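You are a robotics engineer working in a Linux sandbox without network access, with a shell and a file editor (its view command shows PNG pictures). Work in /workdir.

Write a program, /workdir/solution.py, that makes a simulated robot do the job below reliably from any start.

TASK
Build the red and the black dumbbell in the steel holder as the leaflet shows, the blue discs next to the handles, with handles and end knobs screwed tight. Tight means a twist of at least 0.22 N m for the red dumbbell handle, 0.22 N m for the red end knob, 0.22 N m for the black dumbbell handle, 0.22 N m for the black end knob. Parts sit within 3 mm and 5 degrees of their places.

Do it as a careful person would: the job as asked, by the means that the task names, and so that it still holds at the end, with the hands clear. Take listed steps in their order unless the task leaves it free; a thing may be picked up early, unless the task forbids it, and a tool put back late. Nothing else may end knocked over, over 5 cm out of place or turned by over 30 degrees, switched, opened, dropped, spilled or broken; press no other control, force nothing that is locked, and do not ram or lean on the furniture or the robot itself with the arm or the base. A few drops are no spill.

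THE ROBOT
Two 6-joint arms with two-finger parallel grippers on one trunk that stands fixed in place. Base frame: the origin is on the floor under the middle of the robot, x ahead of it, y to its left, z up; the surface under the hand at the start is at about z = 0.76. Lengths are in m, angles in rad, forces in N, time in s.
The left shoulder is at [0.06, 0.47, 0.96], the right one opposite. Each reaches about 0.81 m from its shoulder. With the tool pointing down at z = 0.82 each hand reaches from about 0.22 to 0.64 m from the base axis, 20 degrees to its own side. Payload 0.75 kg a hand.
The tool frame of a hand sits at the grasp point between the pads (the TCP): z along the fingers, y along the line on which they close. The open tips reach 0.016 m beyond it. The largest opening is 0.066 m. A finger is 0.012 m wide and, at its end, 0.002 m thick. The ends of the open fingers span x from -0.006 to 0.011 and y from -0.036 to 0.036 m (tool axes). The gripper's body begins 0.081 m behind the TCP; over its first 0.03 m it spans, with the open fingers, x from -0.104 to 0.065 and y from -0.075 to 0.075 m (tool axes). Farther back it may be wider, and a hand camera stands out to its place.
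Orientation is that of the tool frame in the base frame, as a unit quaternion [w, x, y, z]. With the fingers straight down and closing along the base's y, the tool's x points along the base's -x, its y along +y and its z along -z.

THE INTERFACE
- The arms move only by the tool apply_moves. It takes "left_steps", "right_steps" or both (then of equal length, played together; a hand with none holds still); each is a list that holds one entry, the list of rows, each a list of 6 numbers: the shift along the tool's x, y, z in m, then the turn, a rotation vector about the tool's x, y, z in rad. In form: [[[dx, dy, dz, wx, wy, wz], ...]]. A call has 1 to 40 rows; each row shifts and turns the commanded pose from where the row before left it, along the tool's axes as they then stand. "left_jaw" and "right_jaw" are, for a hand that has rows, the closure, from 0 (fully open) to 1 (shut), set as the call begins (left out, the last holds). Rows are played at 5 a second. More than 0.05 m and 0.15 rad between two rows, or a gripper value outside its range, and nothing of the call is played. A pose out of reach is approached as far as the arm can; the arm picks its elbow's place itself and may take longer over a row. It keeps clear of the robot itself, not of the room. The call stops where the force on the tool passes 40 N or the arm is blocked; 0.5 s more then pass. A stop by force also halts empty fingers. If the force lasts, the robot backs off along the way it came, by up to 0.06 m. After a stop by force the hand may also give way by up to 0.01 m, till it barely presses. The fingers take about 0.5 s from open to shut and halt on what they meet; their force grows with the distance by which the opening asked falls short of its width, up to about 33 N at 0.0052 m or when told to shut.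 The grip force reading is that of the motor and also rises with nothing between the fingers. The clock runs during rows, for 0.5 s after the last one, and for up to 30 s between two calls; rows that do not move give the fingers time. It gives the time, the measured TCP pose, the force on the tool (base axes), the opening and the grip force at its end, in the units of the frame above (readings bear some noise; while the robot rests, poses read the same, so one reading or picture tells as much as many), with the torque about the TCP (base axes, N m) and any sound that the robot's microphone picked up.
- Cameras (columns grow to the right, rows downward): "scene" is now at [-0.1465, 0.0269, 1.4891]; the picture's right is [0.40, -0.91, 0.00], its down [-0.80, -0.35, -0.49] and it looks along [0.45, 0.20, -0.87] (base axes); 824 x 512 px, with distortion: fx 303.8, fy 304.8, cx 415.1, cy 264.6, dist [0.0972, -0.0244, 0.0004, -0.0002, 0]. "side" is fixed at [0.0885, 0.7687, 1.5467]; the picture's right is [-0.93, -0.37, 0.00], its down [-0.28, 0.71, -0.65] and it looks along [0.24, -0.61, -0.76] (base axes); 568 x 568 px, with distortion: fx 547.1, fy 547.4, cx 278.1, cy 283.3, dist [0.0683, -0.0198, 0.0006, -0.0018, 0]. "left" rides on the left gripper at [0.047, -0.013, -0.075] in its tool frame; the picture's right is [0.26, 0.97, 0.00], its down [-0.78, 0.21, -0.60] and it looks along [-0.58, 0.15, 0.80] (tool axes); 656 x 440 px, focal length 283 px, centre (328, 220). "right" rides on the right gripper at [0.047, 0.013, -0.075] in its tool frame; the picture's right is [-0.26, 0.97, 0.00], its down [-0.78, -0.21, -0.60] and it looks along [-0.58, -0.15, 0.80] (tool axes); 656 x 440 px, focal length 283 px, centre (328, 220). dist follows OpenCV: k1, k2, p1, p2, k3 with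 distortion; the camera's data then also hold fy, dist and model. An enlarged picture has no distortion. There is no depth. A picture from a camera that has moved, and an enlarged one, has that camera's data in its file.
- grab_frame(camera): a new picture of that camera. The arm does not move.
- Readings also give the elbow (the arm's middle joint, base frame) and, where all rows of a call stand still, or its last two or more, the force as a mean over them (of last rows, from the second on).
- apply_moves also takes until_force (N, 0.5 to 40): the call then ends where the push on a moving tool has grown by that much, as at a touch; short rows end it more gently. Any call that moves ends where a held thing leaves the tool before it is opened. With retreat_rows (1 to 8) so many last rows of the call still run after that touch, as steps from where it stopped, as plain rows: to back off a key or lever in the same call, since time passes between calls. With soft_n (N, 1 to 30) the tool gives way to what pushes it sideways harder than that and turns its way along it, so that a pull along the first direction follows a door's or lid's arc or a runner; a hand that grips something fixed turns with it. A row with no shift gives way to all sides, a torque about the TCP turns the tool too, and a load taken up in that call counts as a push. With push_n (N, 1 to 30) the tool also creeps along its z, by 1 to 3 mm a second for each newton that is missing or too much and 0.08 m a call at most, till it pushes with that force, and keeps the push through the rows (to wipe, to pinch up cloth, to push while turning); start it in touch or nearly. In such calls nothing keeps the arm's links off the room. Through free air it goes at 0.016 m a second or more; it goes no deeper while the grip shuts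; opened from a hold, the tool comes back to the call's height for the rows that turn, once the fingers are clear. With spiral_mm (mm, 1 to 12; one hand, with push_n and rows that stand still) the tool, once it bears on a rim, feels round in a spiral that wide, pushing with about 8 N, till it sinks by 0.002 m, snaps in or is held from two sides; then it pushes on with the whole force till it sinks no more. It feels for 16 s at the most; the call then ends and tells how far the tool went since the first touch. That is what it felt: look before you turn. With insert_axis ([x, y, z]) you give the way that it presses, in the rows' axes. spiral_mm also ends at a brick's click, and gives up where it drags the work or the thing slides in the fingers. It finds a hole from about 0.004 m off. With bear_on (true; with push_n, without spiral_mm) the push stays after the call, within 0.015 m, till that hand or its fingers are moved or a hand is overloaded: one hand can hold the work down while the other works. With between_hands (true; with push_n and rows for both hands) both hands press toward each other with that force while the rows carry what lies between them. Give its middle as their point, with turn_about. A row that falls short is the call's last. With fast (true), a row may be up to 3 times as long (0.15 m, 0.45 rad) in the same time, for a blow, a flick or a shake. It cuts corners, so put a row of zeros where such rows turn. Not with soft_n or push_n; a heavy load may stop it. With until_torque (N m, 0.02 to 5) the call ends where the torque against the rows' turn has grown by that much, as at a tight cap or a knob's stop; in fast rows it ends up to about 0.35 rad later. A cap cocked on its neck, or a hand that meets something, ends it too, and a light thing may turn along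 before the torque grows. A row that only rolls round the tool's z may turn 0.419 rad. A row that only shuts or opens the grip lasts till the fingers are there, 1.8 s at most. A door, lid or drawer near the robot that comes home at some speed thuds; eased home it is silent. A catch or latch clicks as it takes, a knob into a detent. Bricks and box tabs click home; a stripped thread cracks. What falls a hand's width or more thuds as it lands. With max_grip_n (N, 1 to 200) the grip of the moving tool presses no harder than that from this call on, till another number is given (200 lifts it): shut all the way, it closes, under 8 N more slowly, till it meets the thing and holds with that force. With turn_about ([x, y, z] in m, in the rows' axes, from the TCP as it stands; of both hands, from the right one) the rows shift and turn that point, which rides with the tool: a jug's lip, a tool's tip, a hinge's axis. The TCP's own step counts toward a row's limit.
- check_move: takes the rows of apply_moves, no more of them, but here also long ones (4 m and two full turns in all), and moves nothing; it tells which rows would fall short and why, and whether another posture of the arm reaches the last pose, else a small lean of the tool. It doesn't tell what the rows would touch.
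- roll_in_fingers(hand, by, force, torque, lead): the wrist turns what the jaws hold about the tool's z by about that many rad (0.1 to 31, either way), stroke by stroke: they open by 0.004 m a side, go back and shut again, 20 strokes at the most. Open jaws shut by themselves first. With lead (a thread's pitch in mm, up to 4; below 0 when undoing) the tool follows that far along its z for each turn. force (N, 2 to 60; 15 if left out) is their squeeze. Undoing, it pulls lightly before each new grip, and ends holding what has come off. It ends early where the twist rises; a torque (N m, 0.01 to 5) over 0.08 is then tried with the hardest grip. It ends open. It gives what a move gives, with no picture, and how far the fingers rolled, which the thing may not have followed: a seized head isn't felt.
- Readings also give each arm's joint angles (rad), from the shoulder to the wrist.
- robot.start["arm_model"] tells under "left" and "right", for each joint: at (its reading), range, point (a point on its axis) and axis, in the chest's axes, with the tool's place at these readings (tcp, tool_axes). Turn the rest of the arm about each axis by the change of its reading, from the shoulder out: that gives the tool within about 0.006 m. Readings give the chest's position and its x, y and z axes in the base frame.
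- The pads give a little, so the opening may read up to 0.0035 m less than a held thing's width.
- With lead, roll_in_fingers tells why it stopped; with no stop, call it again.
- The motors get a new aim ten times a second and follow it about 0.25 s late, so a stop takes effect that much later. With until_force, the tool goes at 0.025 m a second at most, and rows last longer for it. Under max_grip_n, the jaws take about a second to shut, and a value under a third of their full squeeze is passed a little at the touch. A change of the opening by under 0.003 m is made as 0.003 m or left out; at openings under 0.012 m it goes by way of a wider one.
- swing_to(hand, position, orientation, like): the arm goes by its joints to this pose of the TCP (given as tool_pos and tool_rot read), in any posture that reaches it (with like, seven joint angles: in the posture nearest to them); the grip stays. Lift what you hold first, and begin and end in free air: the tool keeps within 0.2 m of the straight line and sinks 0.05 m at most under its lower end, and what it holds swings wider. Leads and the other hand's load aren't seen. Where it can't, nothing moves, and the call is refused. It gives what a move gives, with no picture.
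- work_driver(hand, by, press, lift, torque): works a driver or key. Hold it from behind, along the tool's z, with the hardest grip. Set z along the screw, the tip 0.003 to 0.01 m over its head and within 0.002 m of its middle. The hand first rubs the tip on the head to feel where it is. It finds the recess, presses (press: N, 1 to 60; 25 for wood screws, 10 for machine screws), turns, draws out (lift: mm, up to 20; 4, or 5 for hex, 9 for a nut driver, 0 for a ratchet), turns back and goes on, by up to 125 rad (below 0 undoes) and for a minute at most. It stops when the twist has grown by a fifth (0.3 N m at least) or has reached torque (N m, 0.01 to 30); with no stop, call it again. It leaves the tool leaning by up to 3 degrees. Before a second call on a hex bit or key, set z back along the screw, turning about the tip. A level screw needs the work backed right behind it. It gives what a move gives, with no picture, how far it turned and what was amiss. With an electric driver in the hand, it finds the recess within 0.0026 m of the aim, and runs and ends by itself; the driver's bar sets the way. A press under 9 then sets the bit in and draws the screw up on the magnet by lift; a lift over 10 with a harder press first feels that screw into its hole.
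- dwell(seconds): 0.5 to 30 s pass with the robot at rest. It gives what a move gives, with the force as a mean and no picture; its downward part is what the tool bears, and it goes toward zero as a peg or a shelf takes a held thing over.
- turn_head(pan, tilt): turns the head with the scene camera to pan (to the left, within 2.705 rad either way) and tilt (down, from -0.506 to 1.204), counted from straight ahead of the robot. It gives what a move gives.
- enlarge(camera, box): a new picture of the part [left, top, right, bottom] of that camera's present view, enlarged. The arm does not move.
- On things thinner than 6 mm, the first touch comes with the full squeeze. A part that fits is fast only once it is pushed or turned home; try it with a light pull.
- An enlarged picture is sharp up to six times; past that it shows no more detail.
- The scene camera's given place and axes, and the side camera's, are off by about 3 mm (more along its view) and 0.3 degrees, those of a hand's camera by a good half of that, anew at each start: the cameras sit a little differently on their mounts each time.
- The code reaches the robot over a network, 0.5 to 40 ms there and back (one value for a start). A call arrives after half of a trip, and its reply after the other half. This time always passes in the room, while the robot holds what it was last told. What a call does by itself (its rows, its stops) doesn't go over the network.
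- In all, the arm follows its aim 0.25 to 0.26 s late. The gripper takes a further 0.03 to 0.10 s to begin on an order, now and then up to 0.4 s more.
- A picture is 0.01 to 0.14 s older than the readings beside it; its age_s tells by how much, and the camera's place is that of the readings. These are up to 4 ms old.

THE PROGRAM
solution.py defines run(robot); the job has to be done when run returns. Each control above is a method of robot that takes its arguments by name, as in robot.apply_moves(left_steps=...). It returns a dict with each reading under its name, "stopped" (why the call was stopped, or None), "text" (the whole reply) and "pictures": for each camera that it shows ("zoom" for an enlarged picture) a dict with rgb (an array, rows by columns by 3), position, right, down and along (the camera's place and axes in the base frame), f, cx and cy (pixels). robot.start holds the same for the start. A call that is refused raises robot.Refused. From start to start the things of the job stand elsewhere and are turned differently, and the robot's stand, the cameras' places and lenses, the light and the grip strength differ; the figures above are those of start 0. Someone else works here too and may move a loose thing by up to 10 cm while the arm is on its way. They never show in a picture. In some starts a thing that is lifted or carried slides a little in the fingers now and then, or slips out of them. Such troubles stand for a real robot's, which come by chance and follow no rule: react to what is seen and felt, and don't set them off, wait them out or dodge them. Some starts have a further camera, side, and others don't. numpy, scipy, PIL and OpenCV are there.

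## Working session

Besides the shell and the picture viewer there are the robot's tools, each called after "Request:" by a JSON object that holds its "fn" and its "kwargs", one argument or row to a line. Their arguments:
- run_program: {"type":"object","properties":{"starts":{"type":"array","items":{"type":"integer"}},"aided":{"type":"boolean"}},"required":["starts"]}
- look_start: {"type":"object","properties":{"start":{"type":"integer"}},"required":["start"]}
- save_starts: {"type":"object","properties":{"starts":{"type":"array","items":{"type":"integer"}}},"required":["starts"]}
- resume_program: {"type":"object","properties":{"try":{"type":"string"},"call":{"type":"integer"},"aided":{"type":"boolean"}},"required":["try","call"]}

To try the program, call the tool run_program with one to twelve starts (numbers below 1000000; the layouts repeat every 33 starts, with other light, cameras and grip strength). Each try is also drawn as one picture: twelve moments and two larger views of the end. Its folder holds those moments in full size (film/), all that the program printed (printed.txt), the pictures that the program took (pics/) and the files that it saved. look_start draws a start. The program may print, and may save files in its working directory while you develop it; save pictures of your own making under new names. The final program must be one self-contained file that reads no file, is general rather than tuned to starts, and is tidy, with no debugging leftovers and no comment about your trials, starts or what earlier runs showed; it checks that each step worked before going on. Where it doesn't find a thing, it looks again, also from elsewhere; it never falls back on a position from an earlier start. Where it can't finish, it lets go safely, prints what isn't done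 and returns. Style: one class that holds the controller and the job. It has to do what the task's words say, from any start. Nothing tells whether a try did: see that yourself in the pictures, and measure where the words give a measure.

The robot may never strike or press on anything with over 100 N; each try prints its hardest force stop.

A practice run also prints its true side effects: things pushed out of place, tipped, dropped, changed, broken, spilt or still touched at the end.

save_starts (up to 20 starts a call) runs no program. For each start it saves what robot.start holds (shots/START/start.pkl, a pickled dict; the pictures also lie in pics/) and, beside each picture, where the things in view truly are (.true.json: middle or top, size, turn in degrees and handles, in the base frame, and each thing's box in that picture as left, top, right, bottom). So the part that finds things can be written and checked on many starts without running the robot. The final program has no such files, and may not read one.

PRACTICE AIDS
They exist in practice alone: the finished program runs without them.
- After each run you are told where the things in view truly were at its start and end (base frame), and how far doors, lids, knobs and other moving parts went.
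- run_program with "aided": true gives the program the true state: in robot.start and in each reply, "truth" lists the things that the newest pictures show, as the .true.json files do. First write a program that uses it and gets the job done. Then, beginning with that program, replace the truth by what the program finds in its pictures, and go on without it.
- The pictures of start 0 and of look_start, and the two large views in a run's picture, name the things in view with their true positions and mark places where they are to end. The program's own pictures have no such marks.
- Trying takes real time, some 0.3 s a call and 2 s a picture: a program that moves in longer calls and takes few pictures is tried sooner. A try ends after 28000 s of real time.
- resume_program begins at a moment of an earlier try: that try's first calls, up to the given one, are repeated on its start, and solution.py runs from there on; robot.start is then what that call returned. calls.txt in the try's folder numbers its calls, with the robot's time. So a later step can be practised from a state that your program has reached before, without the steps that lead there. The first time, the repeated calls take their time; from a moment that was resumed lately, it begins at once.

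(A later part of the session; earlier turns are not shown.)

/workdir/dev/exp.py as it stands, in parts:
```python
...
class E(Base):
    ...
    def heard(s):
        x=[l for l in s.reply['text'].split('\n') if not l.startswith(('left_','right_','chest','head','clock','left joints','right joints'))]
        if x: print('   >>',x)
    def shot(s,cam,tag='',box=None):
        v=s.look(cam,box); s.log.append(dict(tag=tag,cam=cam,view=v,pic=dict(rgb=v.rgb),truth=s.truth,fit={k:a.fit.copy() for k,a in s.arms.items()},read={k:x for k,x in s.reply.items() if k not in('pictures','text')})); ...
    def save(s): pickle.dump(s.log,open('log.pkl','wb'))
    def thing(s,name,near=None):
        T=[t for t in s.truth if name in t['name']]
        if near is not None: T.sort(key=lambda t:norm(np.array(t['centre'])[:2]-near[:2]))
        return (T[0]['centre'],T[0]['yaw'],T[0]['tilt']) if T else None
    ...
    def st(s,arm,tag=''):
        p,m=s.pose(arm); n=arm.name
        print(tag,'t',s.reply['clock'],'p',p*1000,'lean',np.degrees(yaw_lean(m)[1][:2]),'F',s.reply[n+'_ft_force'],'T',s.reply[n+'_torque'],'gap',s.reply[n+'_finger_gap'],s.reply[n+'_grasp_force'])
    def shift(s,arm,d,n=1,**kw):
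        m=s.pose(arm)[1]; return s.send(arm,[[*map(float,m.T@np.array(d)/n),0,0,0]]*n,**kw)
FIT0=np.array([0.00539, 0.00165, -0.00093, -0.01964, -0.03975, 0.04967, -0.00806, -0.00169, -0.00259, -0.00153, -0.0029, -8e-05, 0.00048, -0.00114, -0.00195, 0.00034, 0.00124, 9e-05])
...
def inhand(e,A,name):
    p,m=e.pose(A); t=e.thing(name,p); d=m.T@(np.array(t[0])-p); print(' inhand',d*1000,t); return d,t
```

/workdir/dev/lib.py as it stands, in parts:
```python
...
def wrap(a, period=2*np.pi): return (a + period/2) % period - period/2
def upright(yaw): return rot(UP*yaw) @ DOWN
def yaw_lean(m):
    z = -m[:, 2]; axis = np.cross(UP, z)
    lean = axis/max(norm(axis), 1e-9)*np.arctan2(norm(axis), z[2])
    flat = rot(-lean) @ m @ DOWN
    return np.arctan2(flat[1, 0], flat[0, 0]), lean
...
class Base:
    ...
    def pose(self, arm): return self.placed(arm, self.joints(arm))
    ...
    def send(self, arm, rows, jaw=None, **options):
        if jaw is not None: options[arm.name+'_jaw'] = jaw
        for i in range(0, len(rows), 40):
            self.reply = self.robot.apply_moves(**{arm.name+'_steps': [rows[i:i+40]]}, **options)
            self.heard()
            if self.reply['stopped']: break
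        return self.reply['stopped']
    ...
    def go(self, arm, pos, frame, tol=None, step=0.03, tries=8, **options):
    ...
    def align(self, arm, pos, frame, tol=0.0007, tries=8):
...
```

```bash
cd /workdir; cat dev/exp.py; cat solution.py; cat dev/pnp.py; cat dev/showlog.py; cat dev/montage.py
```

```text
import sys,pickle,os; sys.path.insert(0,'/workdir/dev')
from lib import *
import pnp
np.set_printoptions(precision=2,suppress=True,linewidth=200)
class E(Base):
    def __init__(s,robot): super().__init__(robot); s.log=[]; s.L=s.arms['left']; s.R=s.arms['right']
    def heard(s):
        x=[l for l in s.reply['text'].split('\n') if not l.startswith(('left_','right_','chest','head','clock','left joints','right joints'))]
        if x: print('   >>',x)
    def shot(s,cam,tag='',box=None):
        v=s.look(cam,box); s.log.append(dict(tag=tag,cam=cam,view=v,pic=dict(rgb=v.rgb),truth=s.truth,fit={k:a.fit.copy() for k,a in s.arms.items()},read={k:x for k,x in s.reply.items() if k not in('pictures','text')})); return v
    def save(s): pickle.dump(s.log,open('log.pkl','wb'))
    def thing(s,name,near=None):
        T=[t for t in s.truth if name in t['name']]
        if near is not None: T.sort(key=lambda t:norm(np.array(t['centre'])[:2]-near[:2]))
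        return (T[0]['centre'],T[0]['yaw'],T[0]['tilt']) if T else None
    def calib(s,arm,spots,th):
        obs=[]
        for x,y,z,yaw in spots:
            s.go(arm,[x,y,z],upright(yaw)); s.send(arm,[[0]*6]); v=s.shot(arm.name,'cal')
            p=dict(rgb=v.rgb,f=v.f,cx=v.cx+.5,cy=v.cy+.5,position=v.pos,right=v.axes[:,0],down=v.axes[:,1],along=v.axes[:,2])
            o=pnp.solve(p,th)
            if o: obs.append((v,p,o))
        def res(x):
            return np.r_[np.concatenate([((pnp.proj(p,*s.camera(arm,v,x),o['X'][::4])-o['U'][::4])*o['N'][::4]).sum(1)/0.7 for v,p,o in obs]),x/np.repeat([.05,.05,.004,.006,.002,.003],3)]
        arm.fit=least_squares(res,np.zeros(18),x_scale=0.01,loss='soft_l1').x
        print('fit',len(obs),repr(arm.fit.round(5).tolist()))
    def st(s,arm,tag=''):
        p,m=s.pose(arm); n=arm.name
        print(tag,'t',s.reply['clock'],'p',p*1000,'lean',np.degrees(yaw_lean(m)[1][:2]),'F',s.reply[n+'_ft_force'],'T',s.reply[n+'_torque'],'gap',s.reply[n+'_finger_gap'],s.reply[n+'_grasp_force'])
    def shift(s,arm,d,n=1,**kw):
        m=s.pose(arm)[1]; return s.send(arm,[[*map(float,m.T@np.array(d)/n),0,0,0]]*n,**kw)
FIT0=np.array([0.00539, 0.00165, -0.00093, -0.01964, -0.03975, 0.04967, -0.00806, -0.00169, -0.00259, -0.00153, -0.0029, -8e-05, 0.00048, -0.00114, -0.00195, 0.00034, 0.00124, 9e-05])
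def pick(e,A,xy,z,yaw,hover=0.05):
    R=upright(yaw); p=e.pose(A)[0]; top=max(p[2],z+0.1)
    e.go(A,[*p[:2],top],e.pose(A)[1]); e.go(A,[*xy,top],R,jaw=0); e.go(A,[*xy,z+hover],R)
    print(' align',e.align(A,[*xy,z+0.03],R,tol=0.001)); e.shot(A.name,'prepick')
    e.go(A,[*xy,z+.002],R,step=0.006); e.go(A,[*xy,z],R); e.st(A,' at')
    e.send(A,[[0]*6]*4,jaw=1); e.st(A,' shut'); e.shot(A.name,'shut')
    e.go(A,[*xy,z+0.04],R,step=0.01); e.shot(A.name,'lift'); e.st(A,' lift')
def inhand(e,A,name):
    p,m=e.pose(A); t=e.thing(name,p); d=m.T@(np.array(t[0])-p); print(' inhand',d*1000,t); return d,t
import sys; sys.path.insert(0,'/workdir/dev')
from exp import *
def run(robot):
    e=E(robot); L=e.L; L.fit=FIT0
    try:
        e.go(e.R,[0.33,-0.35,1.08],upright(0))
        a=np.radians(8); S=[np.array([0.366,0.149])+k*0.058*np.array([np.cos(a),np.sin(a)]) for k in (1,-1)]
        pick(e,L,[0.441,0.45],0.85,0.0)
        d,t=inhand(e,L,'red dumbbell end')
        yaw=a+wrap(-np.radians(t[1])+yaw_lean(e.pose(L)[1])[0]+np.pi/2,np.pi/3)-np.pi/3*0; R=upright(a+wrap(yaw-a,np.pi/3)-np.pi/3*1)
        # size says the end's own x runs across flats
        yaw=a+wrap(yaw_lean(e.pose(L)[1])[0]-np.radians(t[1]),np.pi/3)-np.pi/3; R=upright(yaw); print('yaw',np.degrees(yaw))
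        e.go(L,[0.42,0.4,0.93],upright(0)); e.go(L,[*S[0],0.93],R); e.shot('left','e0')
        e.align(L,[*S[0],0.873],R); e.shot('left','e1'); d,t=inhand(e,L,'red dumbbell end')
        print(e.align(L,np.r_[S[0],0.781+0.0445+0.003]-R@d,R)); e.shot('left','e2'); print(e.thing('red dumbbell end'),e.thing('holder'))
        for k in range(5): e.shift(L,[0,0,-0.004],2); e.st(L,'down')
        e.shot('left','e3'); print(e.thing('red dumbbell end'))
        e.send(L,[[0]*6]*3,jaw=0.4); e.shift(L,[0,0,0.06],6); e.shot('left','e4'); rod=e.thing('red dumbbell end'); print(rod)
        rod=np.array(rod[0]); top=rod[2]+0.0445
        pick(e,L,[0.281,0.442],0.782,0.0); d,t=inhand(e,L,'small')
        e.shot('left','held',[200,40,460,260])
        e.go(L,[0.3,0.4,0.92],upright(0)); e.go(L,[*rod[:2],0.92],R)
        C=np.r_[rod[:2],top+0.0075+0.003]
        e.align(L,C-R@d+R@[-0.045,0.013,-0.005],R); e.shot('left','over'); e.shot('left','over',[270,0,400,110])
        for off in (0,1.5,-1.5,2.5,-2.5,3.5):
            T=C-R@d+np.array([0.7,0.7,0])*off/1000
            k,miss=e.align(L,T,R); z0=e.pose(L)[0]
            if off==0: e.shot('left','d1')
            out=[]
            for j in range(3): e.shift(L,[0,0,-0.008],4); out.append(((e.pose(L)[0]-(C-R@d))*1000).round(1).tolist())
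            e.shot('left','d2'); print('off',off,k,miss*1000,out,e.reply['left_ft_force'],e.thing('red dumbbell end'),e.thing('small',C))
            e.shift(L,[0,0,0.04],8); L.slack=np.zeros(6)
    finally: e.save()
import numpy as np, cv2, pickle, json, glob
from scipy.spatial.transform import Rotation as Rot
from scipy.optimize import least_squares
def quat(q): return Rot.from_quat([q[1],q[2],q[3],q[0]]).as_matrix()
def rv(v): return Rot.from_rotvec(v).as_matrix()
def lg(R): return Rot.from_matrix(R).as_rotvec()
DISC={'small':('yellow',.024,.015),'middle':('green',.027,.0175),'large':('blue',.029,.020)}
def camR(p):
    R=np.stack([p['right'],p['down'],p['along']],1); u,_,vt=np.linalg.svd(R); return u@vt
def proj(p,C,R,X):
    d=(X-C)@R; return np.stack([p['cx']-.5+p['f']*d[...,0]/d[...,2],p['cy']-.5+p['f']*d[...,1]/d[...,2]],-1)
def classes(rgb):
    hsv=cv2.cvtColor(cv2.GaussianBlur(rgb,(0,0),0.7),cv2.COLOR_RGB2HSV); h,s,v=[hsv[...,i].astype(int) for i in range(3)]
    return dict(yellow=(h>17)&(h<32)&(s>165)&(v>70),green=(h>50)&(h<85)&(s>90)&(v>35),blue=(h>100)&(h<122)&(s>110)&(v>55))
def ring(r,z,n=64):
    a=np.arange(n)*2*np.pi/n; return np.stack([r*np.cos(a),r*np.sin(a),np.full(n,z)],1)
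def disc(r,t,c=0.002): return np.vstack([ring(r-c,t),ring(r,t-c),ring(r,c),ring(r-c,0)])
def hull(uv):
    i=cv2.convexHull(uv.astype(np.float32),returnPoints=False)[:,0]
    a,b=i,np.roll(i,-1); t=uv[b]-uv[a]; n=np.stack([t[:,1],-t[:,0]],1); n/=np.linalg.norm(n,axis=1)[:,None]+1e-9
    n*=np.sign(((uv[a]-uv.mean(0))*n).sum(1))[:,None]
    return a,b,n
def search(img,mask,uv,n,reach):
    s=np.arange(-reach-3,reach+3.01,0.5); P=(uv[:,None]+n[:,None]*s[None,:,None]).astype(np.float32)
    pr=cv2.remap(img,P[...,0],P[...,1],cv2.INTER_LINEAR); m=cv2.remap(mask.astype(np.float32),P[...,0],P[...,1],cv2.INTER_LINEAR)
    ch=pr-pr.mean(2,keepdims=True); g=np.linalg.norm(ch[:,7:-5]-ch[:,5:-7],axis=2)
    ok=(m[:,2:-10]>0.5)&(m[:,10:-2]<0.5)&(pr[:,12:].max(2)>60)
    sc=g*ok; k=sc.argmax(1); k=np.clip(k,1,g.shape[1]-2); i=np.arange(len(k))
    a,b,c=g[i,k-1],g[i,k],g[i,k+1]; off=s[6:-6][k]+0.5*np.clip(0.5*(a-c)/(a-2*b+c-1e-6),-1,1)
    H,W=img.shape[:2]; inside=(P[...,0].min(1)>0)&(P[...,0].max(1)<W-1)&(P[...,1].min(1)>0)&(P[...,1].max(1)<H-1)
    return off,(sc[i,k]>4)&inside
def solve(p,things,dims=None,verbose=False):
    img=p['rgb'].astype(np.float32); cl=classes(p['rgb']); C=np.array(p['position']); R=camR(p)
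    ds=[(DISC[t['name'].split()[0]],np.array([*t['centre'][:2],0.764])) for t in things if 'disc' in t['name']]
    blobs={}
    for k,m in cl.items():
        n,lab,st,cen=cv2.connectedComponentsWithStats(m.astype(np.uint8)); blobs[k]=[(cen[i],st[i,4]) for i in range(1,n) if st[i,4]>150]
    best=(0,None)
    pred=[proj(p,C,R,c+[0,0,d[2]/2]) for d,c in ds]
    def pairs(sh):
        out=[]
        for (d,c),u in zip(ds,pred):
            if ((c-C)@R)[2]<0.05: continue
            b=[(np.linalg.norm(b[0]-u-sh),tuple(b[0])) for b in blobs[d[0]]]
            if b and min(b)[0]<18: out.append((c+[0,0,d[2]/2],np.array(min(b)[1])))
        return out
    for (d,c),u in zip(ds,pred):
        for b in blobs[d[0]]:
            if np.linalg.norm(b[0]-u)<60:
                q=pairs(b[0]-u)
                if len(q)>best[0]: best=(len(q),q)
    if best[0]<3: return None
    X=np.array([q[0] for q in best[1]]);U=np.array([q[1] for q in best[1]])
    x=least_squares(lambda x:np.r_[(proj(p,C+x[:3],rv(x[3:])@R,X)-U).ravel()/2,x[:3]/0.01,x[3:]/0.06],np.zeros(6),loss='soft_l1').x
    for reach in (8,5,3,2):
        XX=[];UU=[];NN=[];ID=[]
        for j,(d,c) in enumerate(ds):
            P=disc(d[1],d[2])+c; Cc,Rc=C+x[:3],rv(x[3:])@R
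            if (((P-Cc)@Rc)[:,2]<0.03).any(): continue
            uv=proj(p,Cc,Rc,P)
            if abs(uv).max()>2000: continue
            a,b,n=hull(uv); M=(P[a]+P[b])/2; u=proj(p,Cc,Rc,M)
            off,ok=search(img,cl[d[0]],u,n,reach)
            if ok.sum()<12: continue
            XX.append(M[ok]);UU.append((u+n*off[:,None])[ok]);NN.append(n[ok]);ID+=[j]*ok.sum()
        if len(XX)<3: return None
        X,U,N=map(np.vstack,(XX,UU,NN))
        r=least_squares(lambda x:((proj(p,C+x[:3],rv(x[3:])@R,X)-U)*N).sum(1),x,loss='cauchy',f_scale=0.5); x=r.x
    return dict(C=C+x[:3],R=rv(x[3:])@R,C0=C,R0=R,n=len(XX),rms=np.median(abs(r.fun)),bias=np.median(r.fun),X=X,U=U,N=N,ID=np.array(ID))
def toolerr(o,read,h):
    p=np.array(read[h+'_tool_pos']); Rt=quat(read[h+'_tool_rot']); D=o['R']@o['R0'].T
    pt=o['C']+D@(p-o['C0']); return pt-p,lg(D),Rt
def things(s):
    th={}
    for f in glob.glob(f'/workdir/shots/{s}/pics/*.true.json'):
        for t in json.load(open(f))['things']: th[(t['name'],tuple(t['centre']))]=t
    return list(th.values())
if __name__=='__main__':
    np.set_printoptions(precision=1,suppress=True,linewidth=200)
    L=pickle.load(open('runs/006_start1/log.pkl','rb')); th=things(1)
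    for i,l in enumerate(L):
        o=solve(l['pic'],th)
        if o is None: continue
        dp,dw,Rt=toolerr(o,l['read'],'left')
        print(i,o['n'],'%.2f %.2f'%(o['rms'],o['bias']),'dp',dp*1000,'dw',np.degrees(dw),'tool',Rt.T@dp*1000,np.degrees(Rt.T@dw),'q',np.degrees(l['read']['left_joint angles']).round())
import sys,pickle,cv2,numpy as np
def mont(ims,out,cols,w=None,labels=None):
    if w: ims=[cv2.resize(i,(w,int(i.shape[0]*w/i.shape[1])),interpolation=cv2.INTER_AREA if w<i.shape[1] else cv2.INTER_CUBIC) for i in ims]
    H=max(i.shape[0] for i in ims); W=max(i.shape[1] for i in ims); rows=(len(ims)+cols-1)//cols
    M=np.zeros((rows*H,cols*W,3),np.uint8)
    for k,i in enumerate(ims):
        r,c=divmod(k,cols); M[r*H:r*H+i.shape[0],c*W:c*W+i.shape[1]]=i[...,::-1]
        if labels: cv2.putText(M,str(labels[k]),(c*W+3,r*H+14),0,0.5,(0,255,255),1)
    cv2.imwrite(out,M)
if __name__=='__main__':
    L=pickle.load(open(sys.argv[1]+'/log.pkl','rb')); sel=sys.argv[4:]
    I=[i for i,l in enumerate(L) if l['tag'] in sel or str(i) in sel or not sel]
    mont([L[i]['pic']['rgb'] for i in I],'/workdir/dev/m1.png',int(sys.argv[2]),int(sys.argv[3]),[f"{i} {L[i]['tag']}" for i in I])
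import sys, cv2, numpy as np
def montage(files, out, cols, w=None, labels=None):
    ims=[cv2.imread(f) for f in files]
    if w:
        ims=[cv2.resize(i,(w,int(i.shape[0]*w/i.shape[1])),interpolation=cv2.INTER_AREA if w<i.shape[1] else cv2.INTER_CUBIC) for i in ims]
    H=max(i.shape[0] for i in ims); W=max(i.shape[1] for i in ims)
    rows=(len(ims)+cols-1)//cols
    M=np.zeros((rows*H,cols*W,3),np.uint8)
    for k,i in enumerate(ims):
        r,c=divmod(k,cols); M[r*H:r*H+i.shape[0],c*W:c*W+i.shape[1]]=i
        cv2.putText(M,(labels[k] if labels else files[k][-28:]),(c*W+3,r*H+14),0,0.45,(0,255,255),1)
    cv2.imwrite(out,M)
if __name__=='__main__':
    montage(sys.argv[4:],sys.argv[1],int(sys.argv[2]),int(sys.argv[3]) or None)
```

View /workdir/start0/pics/000_scene.png

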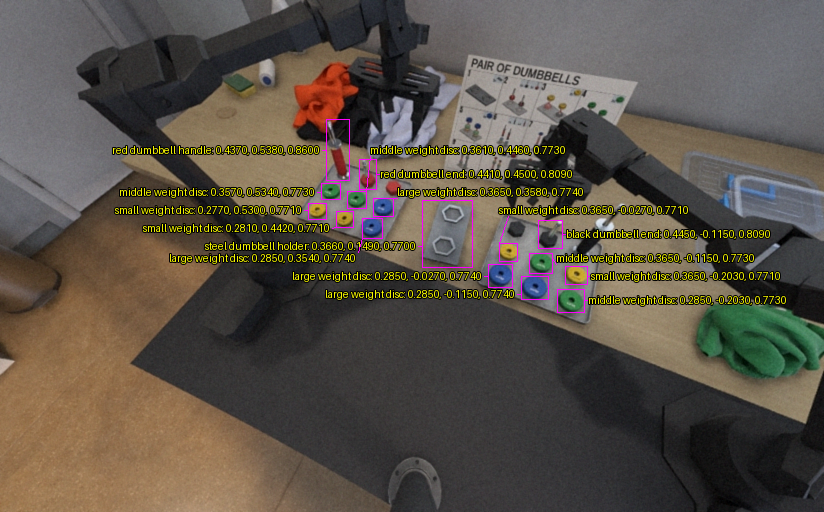

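```bash
cd /workdir; cat >> dev/exp.py <<'EOF'
class Resumed:
    def __init__(s,robot,start):
        s.r=robot; s.start=dict(robot.start); s.Refused=robot.Refused
        if 'arm_model' not in s.start: s.start['arm_model']=pickle.load(open(f'/workdir/shots/{start}/start.pkl','rb'))['arm_model']
    def __getattr__(s,k): return getattr(s.r,k)
def qpick(e,A,xy,z,yaw,top):
    R=upright(yaw); p=e.pose(A)[0]
    e.go(A,[*p[:2],max(top,p[2])],e.pose(A)[1]); e.go(A,[*xy,top],R,jaw=0)
    print(' align',e.align(A,[*xy,z+0.03],R,tol=0.001))
    e.go(A,[*xy,z+.002],R,step=0.006); e.go(A,[*xy,z],R); e.st(A,' at')
    e.send(A,[[0]*6]*4,jaw=1); e.st(A,' shut')
    e.go(A,[*xy,z+0.04],R,step=0.01); e.shot(A.name,'lift'); e.st(A,' lift')
EOF
cat > solution.py <<'EOF'
import sys; sys.path.insert(0,'/workdir/dev')
from exp import *
def run(robot):
    e=E(robot); L=e.L; L.fit=FIT0
    try:
        e.go(e.R,[0.33,-0.35,1.08],upright(0))
        robot.turn_head(pan=0.3,tilt=0.7)
        a=np.radians(8); S=[np.array([0.366,0.149])+k*0.058*np.array([np.cos(a),np.sin(a)]) for k in (1,-1)]
        qpick(e,L,[0.441,0.45],0.85,0.0,0.95)
        d,t=inhand(e,L,'red dumbbell end')
        yaw=a+wrap(yaw_lean(e.pose(L)[1])[0]-np.radians(t[1]),np.pi/3)-np.pi/3; R=upright(yaw); print('yaw',np.degrees(yaw))
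        e.go(L,[0.42,0.4,0.93],upright(0)); e.go(L,[*S[0],0.93],R)
        print(e.align(L,np.r_[S[0],0.781+0.0445+0.003]-R@d,R))
        for k in range(4): e.shift(L,[0,0,-0.004],2)
        e.send(L,[[0]*6]*3,jaw=0.4); e.shift(L,[0,0,0.06],6); e.shot('left','e4'); rod=e.thing('red dumbbell end'); print(rod)
        rod=np.array(rod[0]); top=rod[2]+0.0445; seat=top-0.069
        for name,xy,th in (('small',[0.281,0.442],.015),('middle',[.361,.446],.0175),('large',[.365,.358],.02)):
            qpick(e,L,xy,0.782,0.0,0.93); d,t=inhand(e,L,name)
            e.go(L,[*xy,0.92],upright(0)); e.go(L,[*rod[:2],0.92],R)
            C=np.r_[rod[:2],top+th/2+0.003]
            print(e.align(L,C-R@d,R)); e.shot('left','over')
            e.shift(L,[0,0,seat+th/2-C[2]-0.002],12); e.st(L,'down'); e.shot('left','down'); print(e.thing(name,C))
            e.send(L,[[0]*6]*3,jaw=0); e.shift(L,[0,0,0.09],6); e.shot('left','done'); t=e.thing(name,C); print(t,e.thing('red dumbbell end')); seat=t[0][2]+th/2
        qpick(e,L,[0.437,0.538],0.891,0.0,1.0); d,t=inhand(e,L,'red dumbbell handle')
        e.go(L,[0.437,0.538,1.03],upright(0)); e.shot('left','h'); d,t=inhand(e,L,'red dumbbell handle')
        e.go(L,[*rod[:2],1.03],R); e.shot('left','h'); d,t=inhand(e,L,'red dumbbell handle')
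        C=np.r_[rod[:2],top+0.0955+0.003]
        print(e.align(L,C-R@d,R)); e.shot('left','h'); d,t=inhand(e,L,'red dumbbell handle')
        v=e.shot('scene','s')
    finally: e.save()
EOF
```

```text
(no output)
```

Request:
{"fn": "run_program", "kwargs": {
  "starts": [0],
  "aided": true
}}

```text
start 0: the program ran to its end; ended at 160 s after 104 calls; force stops 0; side effects: bell red handle is still touched; picture: runs/012_start0/film.png
truly, at the start (base frame, m): steel dumbbell holder middle [0.366, 0.149, 0.77], turned 8.0 degrees; red dumbbell end middle [0.441, 0.45, 0.809], turned -87.0 degrees; small weight disc middle [0.277, 0.53, 0.771], turned -87.0 degrees; middle weight disc middle [0.365, -0.115, 0.773], turned -90.0 degrees; large weight disc middle [0.365, 0.358, 0.774], turned -87.0 degrees; large weight disc middle [0.285, -0.027, 0.774], turned -90.0 degrees; middle weight disc middle [0.285, -0.203, 0.773], turned -90.0 degrees; small weight disc middle [0.281, 0.442, 0.771], turned -87.0 degrees; black dumbbell end middle [0.445, -0.115, 0.809], turned -90.0 degrees; small weight disc middle [0.365, -0.203, 0.771], turned -90.0 degrees; middle weight disc middle [0.361, 0.446, 0.773], turned -87.0 degrees; large weight disc middle [0.285, 0.354, 0.774], turned -87.0 degrees; large weight disc middle [0.285, -0.115, 0.774], turned -90.0 degrees; middle weight disc middle [0.357, 0.534, 0.773], turned -87.0 degrees; small weight disc middle [0.365, -0.027, 0.771], turned -90.0 degrees; red dumbbell handle middle [0.437, 0.538, 0.86], turned -87.0 degrees
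truly, at the end (base frame, m): steel dumbbell holder middle [0.366, 0.149, 0.77], turned 8.0 degrees; red dumbbell end middle [0.423, 0.157, 0.817], turned -111.0 degrees; small weight disc middle [0.277, 0.53, 0.771], turned -87.0 degrees; middle weight disc middle [0.365, -0.115, 0.773], turned -90.0 degrees; large weight disc middle [0.423, 0.157, 0.837], turned -112.0 degrees; large weight disc middle [0.285, -0.027, 0.774], turned -90.0 degrees; middle weight disc middle [0.285, -0.203, 0.773], turned -90.0 degrees; small weight disc middle [0.423, 0.157, 0.801], turned -113.0 degrees; black dumbbell end middle [0.445, -0.115, 0.809], turned -90.0 degrees; small weight disc middle [0.365, -0.203, 0.771], turned -90.0 degrees; middle weight disc middle [0.423, 0.157, 0.818], turned -113.0 degrees; large weight disc middle [0.285, 0.354, 0.774], turned -87.0 degrees; large weight disc middle [0.285, -0.115, 0.774], turned -90.0 degrees; middle weight disc middle [0.357, 0.534, 0.773], turned -87.0 degrees; small weight disc middle [0.365, -0.027, 0.771], turned -90.0 degrees; red dumbbell handle middle [0.422, 0.157, 0.959], turned -112.0 degrees
lean [-0.2  -0.14] F [-2.4, 0.8, 2.3] T [0.1, 0.14, 0.02] gap 0.0475 32.5
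 lift t 47.0 p [278.52 441.91 821.21] lean [-0.02  0.64] F [-0.8, -0.1, -5.8] T [-0.03, -0.05, -0.03] gap 0.0475 33.0
 inhand [-0.58  0.09  9.21] ([0.279, 0.442, 0.812], -87.0, 1)
(2, array([0., 0., 0.]))
down t 58.7 p [422.62 157.68 811.67] lean [-0.27 -0.51] F [0.4, -0.7, 7.1] T [0.09, -0.06, 0.06] gap 0.0475 32.3
([0.423, 0.158, 0.802], -112.0, 0)
([0.423, 0.158, 0.801], -112.0, 0) ([0.423, 0.157, 0.817], -110.0, 0)
 align (2, array([-0.,  0.,  0.]))
 at t 72.1 p [359.63 446.35 781.14] lean [0.14 0.43] F [-0.1, 0.1, 1.2] T [0.01, 0.05, 0.04] gap 0.066 0.0
 shut t 73.6 p [359.53 446.14 781.03] lean [0.15 0.43] F [-0.5, 1.0, 3.7] T [-0.16, -0.02, -0.07] gap 0.0535 32.6
 lift t 75.2 p [358.28 446.12 817.82] lean [0.02 0.66] F [-1.0, -0.2, -6.2] T [-0.01, -0.04, -0.04] gap 0.0531 33.1
 inhand [-1.81  0.87  7.8 ] ([0.36, 0.447, 0.81], -87.0, 0)
(3, array([ 0., -0.,  0.]))
down t 89.0 p [421.94 157.24 826.74] lean [-0.1  -0.32] F [1.3, -1.3, 6.3] T [0.27, 0.0, 0.08] gap 0.0531 33.2
([0.423, 0.157, 0.818], -112.0, 0)
([0.423, 0.157, 0.818], -112.0, 0) ([0.423, 0.157, 0.817], -110.0, 0)
 align (2, array([0., 0., 0.]))
 at t 101.8 p [365.06 358.95 781.81] lean [0.01 0.01] F [-2.6, 2.2, 1.9] T [0.02, -0.04, -0.09] gap 0.066 0.1
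 shut t 103.3 p [364.96 358.72 781.71] lean [0.11 0.01] F [-3.2, 0.2, 1.1] T [0.05, -0.18, 0.01] gap 0.0578 33.3
 lift t 104.9 p [359.81 359.   815.8 ] lean [0.35 0.78] F [-0.4, 0.6, -6.4] T [-0.03, -0.05, 0.02] gap 0.0578 33.2
 inhand [-0.28  0.97  6.81] ([0.36, 0.36, 0.809], -88.0, 1)
(5, array([0., 0., 0.]))
down t 122.8 p [422.65 156.41 844.83] lean [-0.05 -0.23] F [0.9, -1.0, 1.4] T [0.1, 0.13, 0.07] gap 0.0578 33.5
([0.423, 0.157, 0.837], -112.0, 0)
([0.423, 0.157, 0.837], -112.0, 0) ([0.423, 0.157, 0.817], -111.0, 0)
 align (3, array([ 0., -0., -0.]))
 at t 140.4 p [438.07 537.75 888.35] lean [-0.24  0.38] F [1.9, -1.0, 1.0] T [0.02, -0.06, 0.02] gap 0.066 0.1
 shut t 142.1 p [437.46 538.07 888.14] lean [-0.35  0.38] F [3.9, -0.7, 4.7] T [0.04, 0.14, -0.05] gap 0.0389 33.4
 lift t 143.7 p [433.16 537.11 919.84] lean [-0.5   1.88] F [-1.4, -0.2, -8.2] T [0.02, 0.0, -0.06] gap 0.0393 32.3
 inhand [-0.76  1.13 27.82] ([0.433, 0.538, 0.892], -87.0, 3)
 inhand [-0.94  0.17 27.63] ([0.434, 0.537, 1.001], -87.0, 5)
 inhand [-2.16  0.69 29.09] ([0.425, 0.159, 1.003], -113.0, 6)
(5, array([-0.,  0., -0.]))
 inhand [-1.75  0.37 29.22] ([0.422, 0.157, 0.959], -112.0, 5)
```

```bash
cd /workdir; cat runs/012_start0/printed.txt | head -30; python3 dev/showlog.py runs/012_start0 3 560 over down done h s; tail -5 runs/012_start0/calls.txt
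```

```text
 align (2, array([0., 0., 0.]))
 at t 14.1 p [440.48 451.58 849.43] lean [0.  0.1] F [2.0, 0.2, 3.0] T [-0.05, 0.04, -0.06] gap 0.066 0.0
 shut t 15.8 p [439.49 450.54 848.52] lean [0.11 0.21] F [1.1, -0.5, 0.8] T [0.02, 0.02, -0.04] gap 0.0116 32.7
 lift t 17.3 p [437.82 449.86 881.62] lean [-0.01  1.59] F [-1.1, 0.1, -7.5] T [0.05, -0.03, -0.09] gap 0.0116 32.9
 inhand [-1.28  0.15 39.6 ] ([0.438, 0.45, 0.842], -87.0, 1)
yaw -24.84054435284406
(2, array([ 0.,  0., -0.]))
([0.423, 0.157, 0.817], -109.0, 0)
 align (2, array([ 0., -0.,  0.]))
 at t 43.9 p [280.34 442.46 781.06] lean [-0.08  0.08] F [-3.2, 1.2, 1.5] T [0.01, 0.0, -0.06] gap 0.066 0.1
 shut t 45.4 p [281.53 442.27 780.89] lean [-0.2  -0.14] F [-2.4, 0.8, 2.3] T [0.1, 0.14, 0.02] gap 0.0475 32.5
 lift t 47.0 p [278.52 441.91 821.21] lean [-0.02  0.64] F [-0.8, -0.1, -5.8] T [-0.03, -0.05, -0.03] gap 0.0475 33.0
 inhand [-0.58  0.09  9.21] ([0.279, 0.442, 0.812], -87.0, 1)
(2, array([0., 0., 0.]))
down t 58.7 p [422.62 157.68 811.67] lean [-0.27 -0.51] F [0.4, -0.7, 7.1] T [0.09, -0.06, 0.06] gap 0.0475 32.3
([0.423, 0.158, 0.802], -112.0, 0)
([0.423, 0.158, 0.801], -112.0, 0) ([0.423, 0.157, 0.817], -110.0, 0)
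 align (2, array([-0.,  0.,  0.]))
 at t 72.1 p [359.63 446.35 781.14] lean [0.14 0.43] F [-0.1, 0.1, 1.2] T [0.01, 0.05, 0.04] gap 0.066 0.0
 shut t 73.6 p [359.53 446.14 781.03] lean [0.15 0.43] F [-0.5, 1.0, 3.7] T [-0.16, -0.02, -0.07] gap 0.0535 32.6
 lift t 75.2 p [358.28 446.12 817.82] lean [0.02 0.66] F [-1.0, -0.2, -6.2] T [-0.01, -0.04, -0.04] gap 0.0531 33.1
 inhand [-1.81  0.87  7.8 ] ([0.36, 0.447, 0.81], -87.0, 0)
(3, array([ 0., -0.,  0.]))
down t 89.0 p [421.94 157.24 826.74] lean [-0.1  -0.32] F [1.3, -1.3, 6.3] T [0.27, 0.0, 0.08] gap 0.0531 33.2
([0.423, 0.157, 0.818], -112.0, 0)
([0.423, 0.157, 0.818], -112.0, 0) ([0.423, 0.157, 0.817], -110.0, 0)
 align (2, array([0., 0., 0.]))
 at t 101.8 p [365.06 358.95 781.81] lean [0.01 0.01] F [-2.6, 2.2, 1.9] T [0.02, -0.04, -0.09] gap 0.066 0.1
 shut t 103.3 p [364.96 358.72 781.71] lean [0.11 0.01] F [-3.2, 0.2, 1.1] T [0.05, -0.18, 0.01] gap 0.0578 33.3
 lift t 104.9 p [359.81 359.   815.8 ] lean [0.35 0.78] F [-0.4, 0.6, -6.4] T [-0.03, -0.05, 0.02] gap 0.0578 33.2
100 155.2 s apply_moves
101 157.6 s apply_moves
102 159.9 s apply_moves
103 159.9 s grab_frame
104 160.0 s grab_frame
```

View /workdir/dev/m1.png

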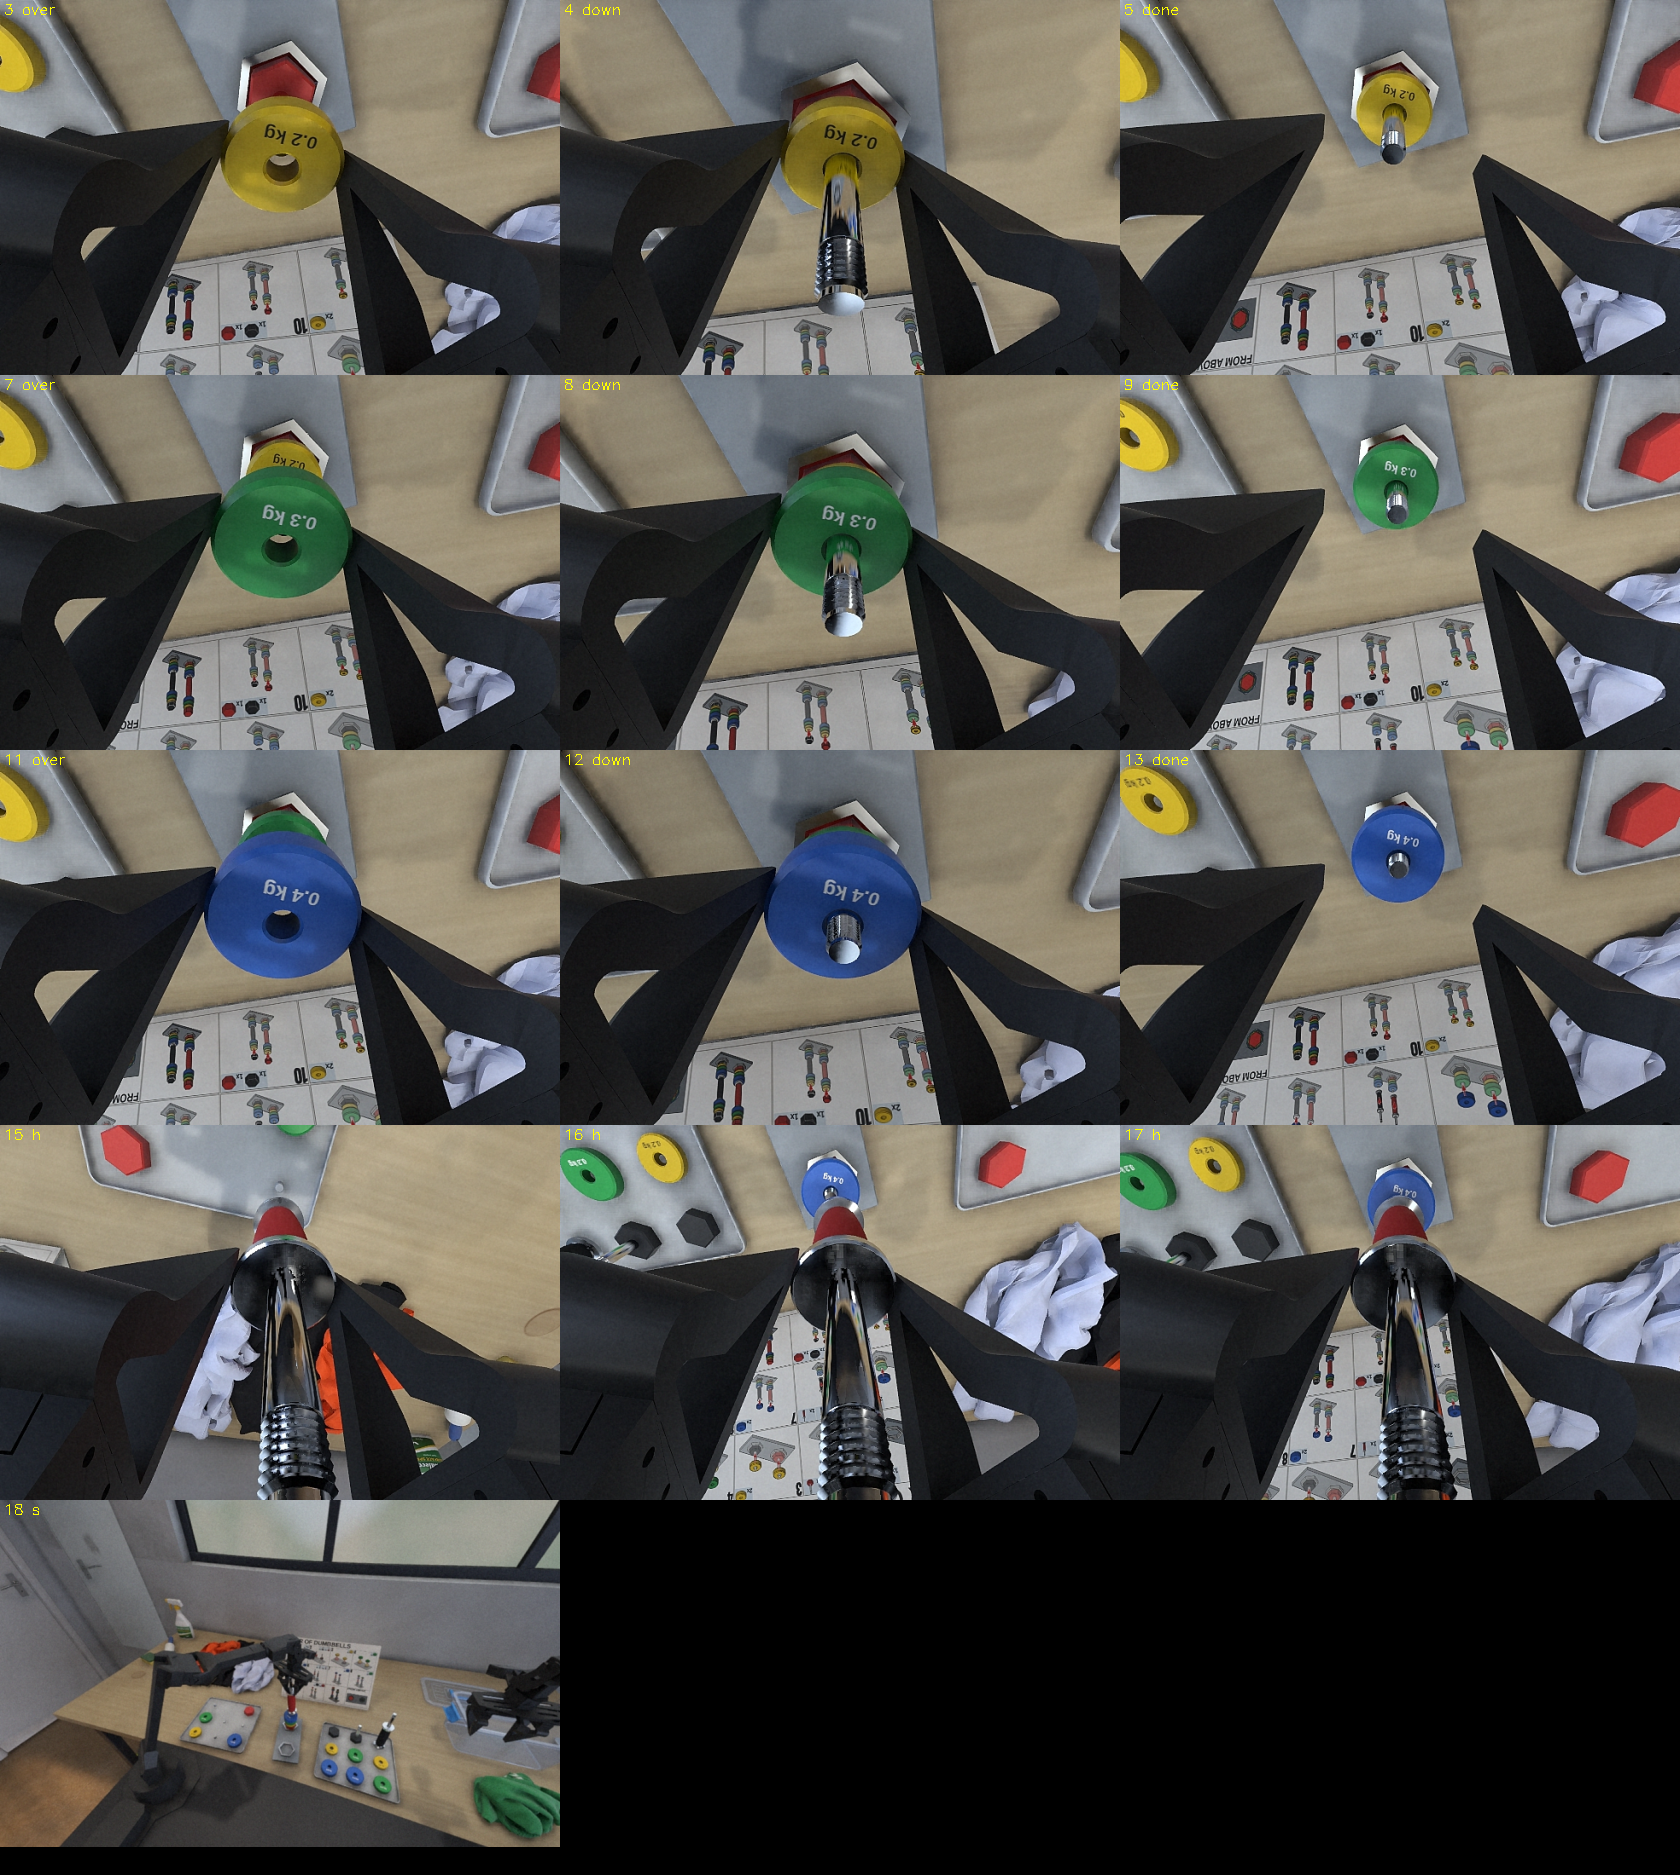

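```bash
cd /workdir; cat > solution.py <<'EOF'
import sys; sys.path.insert(0,'/workdir/dev')
from exp import *
def run(robot):
    robot=Resumed(robot,0); e=E(robot); L=e.L; L.fit=FIT0
    try:
        e.shot('scene','s',[260,370,400,457])
        e.shot('scene','s',[380,290,480,400])
        e.shot('side','s')
        e.st(L)
    finally: e.save()
EOF
```

```text
(no output)
```

Request:
{"fn": "resume_program", "kwargs": {
  "try": "012_start0",
  "call": 104,
  "aided": true
}}

```text
start 0: the program ran to its end; ended at 160 s after 3 calls; force stops 0; side effects: bell red handle is still touched; picture: runs/013_start0/film.png
truly, at the start (base frame, m): steel dumbbell holder middle [0.366, 0.149, 0.77], turned 8.0 degrees; red dumbbell end middle [0.441, 0.45, 0.809], turned -87.0 degrees; small weight disc middle [0.277, 0.53, 0.771], turned -87.0 degrees; middle weight disc middle [0.365, -0.115, 0.773], turned -90.0 degrees; large weight disc middle [0.365, 0.358, 0.774], turned -87.0 degrees; large weight disc middle [0.285, -0.027, 0.774], turned -90.0 degrees; middle weight disc middle [0.285, -0.203, 0.773], turned -90.0 degrees; small weight disc middle [0.281, 0.442, 0.771], turned -87.0 degrees; black dumbbell end middle [0.445, -0.115, 0.809], turned -90.0 degrees; small weight disc middle [0.365, -0.203, 0.771], turned -90.0 degrees; middle weight disc middle [0.361, 0.446, 0.773], turned -87.0 degrees; large weight disc middle [0.285, 0.354, 0.774], turned -87.0 degrees; large weight disc middle [0.285, -0.115, 0.774], turned -90.0 degrees; middle weight disc middle [0.357, 0.534, 0.773], turned -87.0 degrees; small weight disc middle [0.365, -0.027, 0.771], turned -90.0 degrees; red dumbbell handle middle [0.437, 0.538, 0.86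], turned -87.0 degrees
truly, at the end (base frame, m): steel dumbbell holder middle [0.366, 0.149, 0.77], turned 8.0 degrees; red dumbbell end middle [0.423, 0.157, 0.817], turned -111.0 degrees; small weight disc middle [0.277, 0.53, 0.771], turned -87.0 degrees; middle weight disc middle [0.365, -0.115, 0.773], turned -90.0 degrees; large weight disc middle [0.423, 0.157, 0.837], turned -112.0 degrees; large weight disc middle [0.285, -0.027, 0.774], turned -90.0 degrees; middle weight disc middle [0.285, -0.203, 0.773], turned -90.0 degrees; small weight disc middle [0.423, 0.157, 0.801], turned -113.0 degrees; black dumbbell end middle [0.445, -0.115, 0.809], turned -90.0 degrees; small weight disc middle [0.365, -0.203, 0.771], turned -90.0 degrees; middle weight disc middle [0.423, 0.157, 0.818], turned -113.0 degrees; large weight disc middle [0.285, 0.354, 0.774], turned -87.0 degrees; large weight disc middle [0.285, -0.115, 0.774], turned -90.0 degrees; middle weight disc middle [0.357, 0.534, 0.773], turned -87.0 degrees; small weight disc middle [0.365, -0.027, 0.771], turned -90.0 degrees; red dumbbell handle middle [0.422, 0.157, 0.959], turned -112.0 degrees
 t 160.0 p [420.16 157.63 988.32] lean [-0.25  0.01] F [0.3, -0.7, -1.7] T [0.03, 0.1, 0.04] gap 0.0393 33.0
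```

```bash
cd /workdir; python3 dev/showlog.py runs/013_start0 3 600
```

```text
(no output)
```

View /workdir/dev/m1.png

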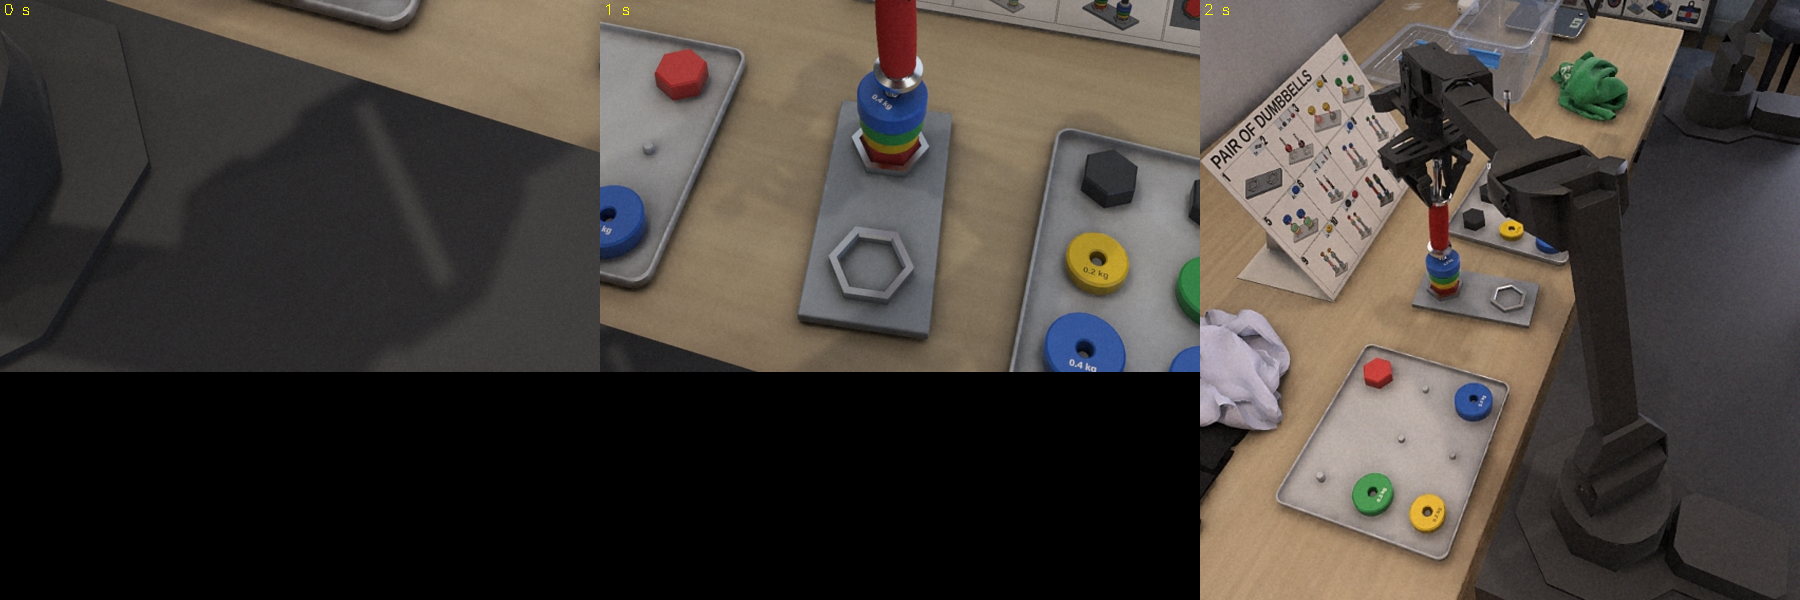

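```bash
cd /workdir
cat > solution.py <<'EOF'
import sys; sys.path.insert(0,'/workdir/dev')
from exp import *
def run(robot):
    robot=Resumed(robot,0); e=E(robot); L=e.L; L.fit=FIT0
    def tr(tag):
        e.shot('scene',tag,[400,250,460,350]); print('   ',tag,e.thing('red dumbbell handle'),e.thing('red dumbbell end'))
    try:
        p,m=e.pose(L); print(m.round(2)); tr('a')
        # lean the tool so that the handle stands upright
        e.shot('left','l'); t=[t for t in e.truth if 'red dumbbell handle' in t['name']][0]; print(t)
        e.shift(L,[0,0,0.005],2)
        e.align(L,[0.423-0.0065,0.157+0.0025,0.988],m); e.st(L); tr('b')
        for k in range(4):
            e.shift(L,[0,0,-0.004],2); e.st(L); tr('c')
        for k in range(3):
            e.reply=robot.roll_in_fingers(hand='left',by=6.3,force=15,torque=0.3,lead=2); e.heard(); e.st(L); tr('r')
    finally: e.save()
EOF
```

```text
(no output)
```

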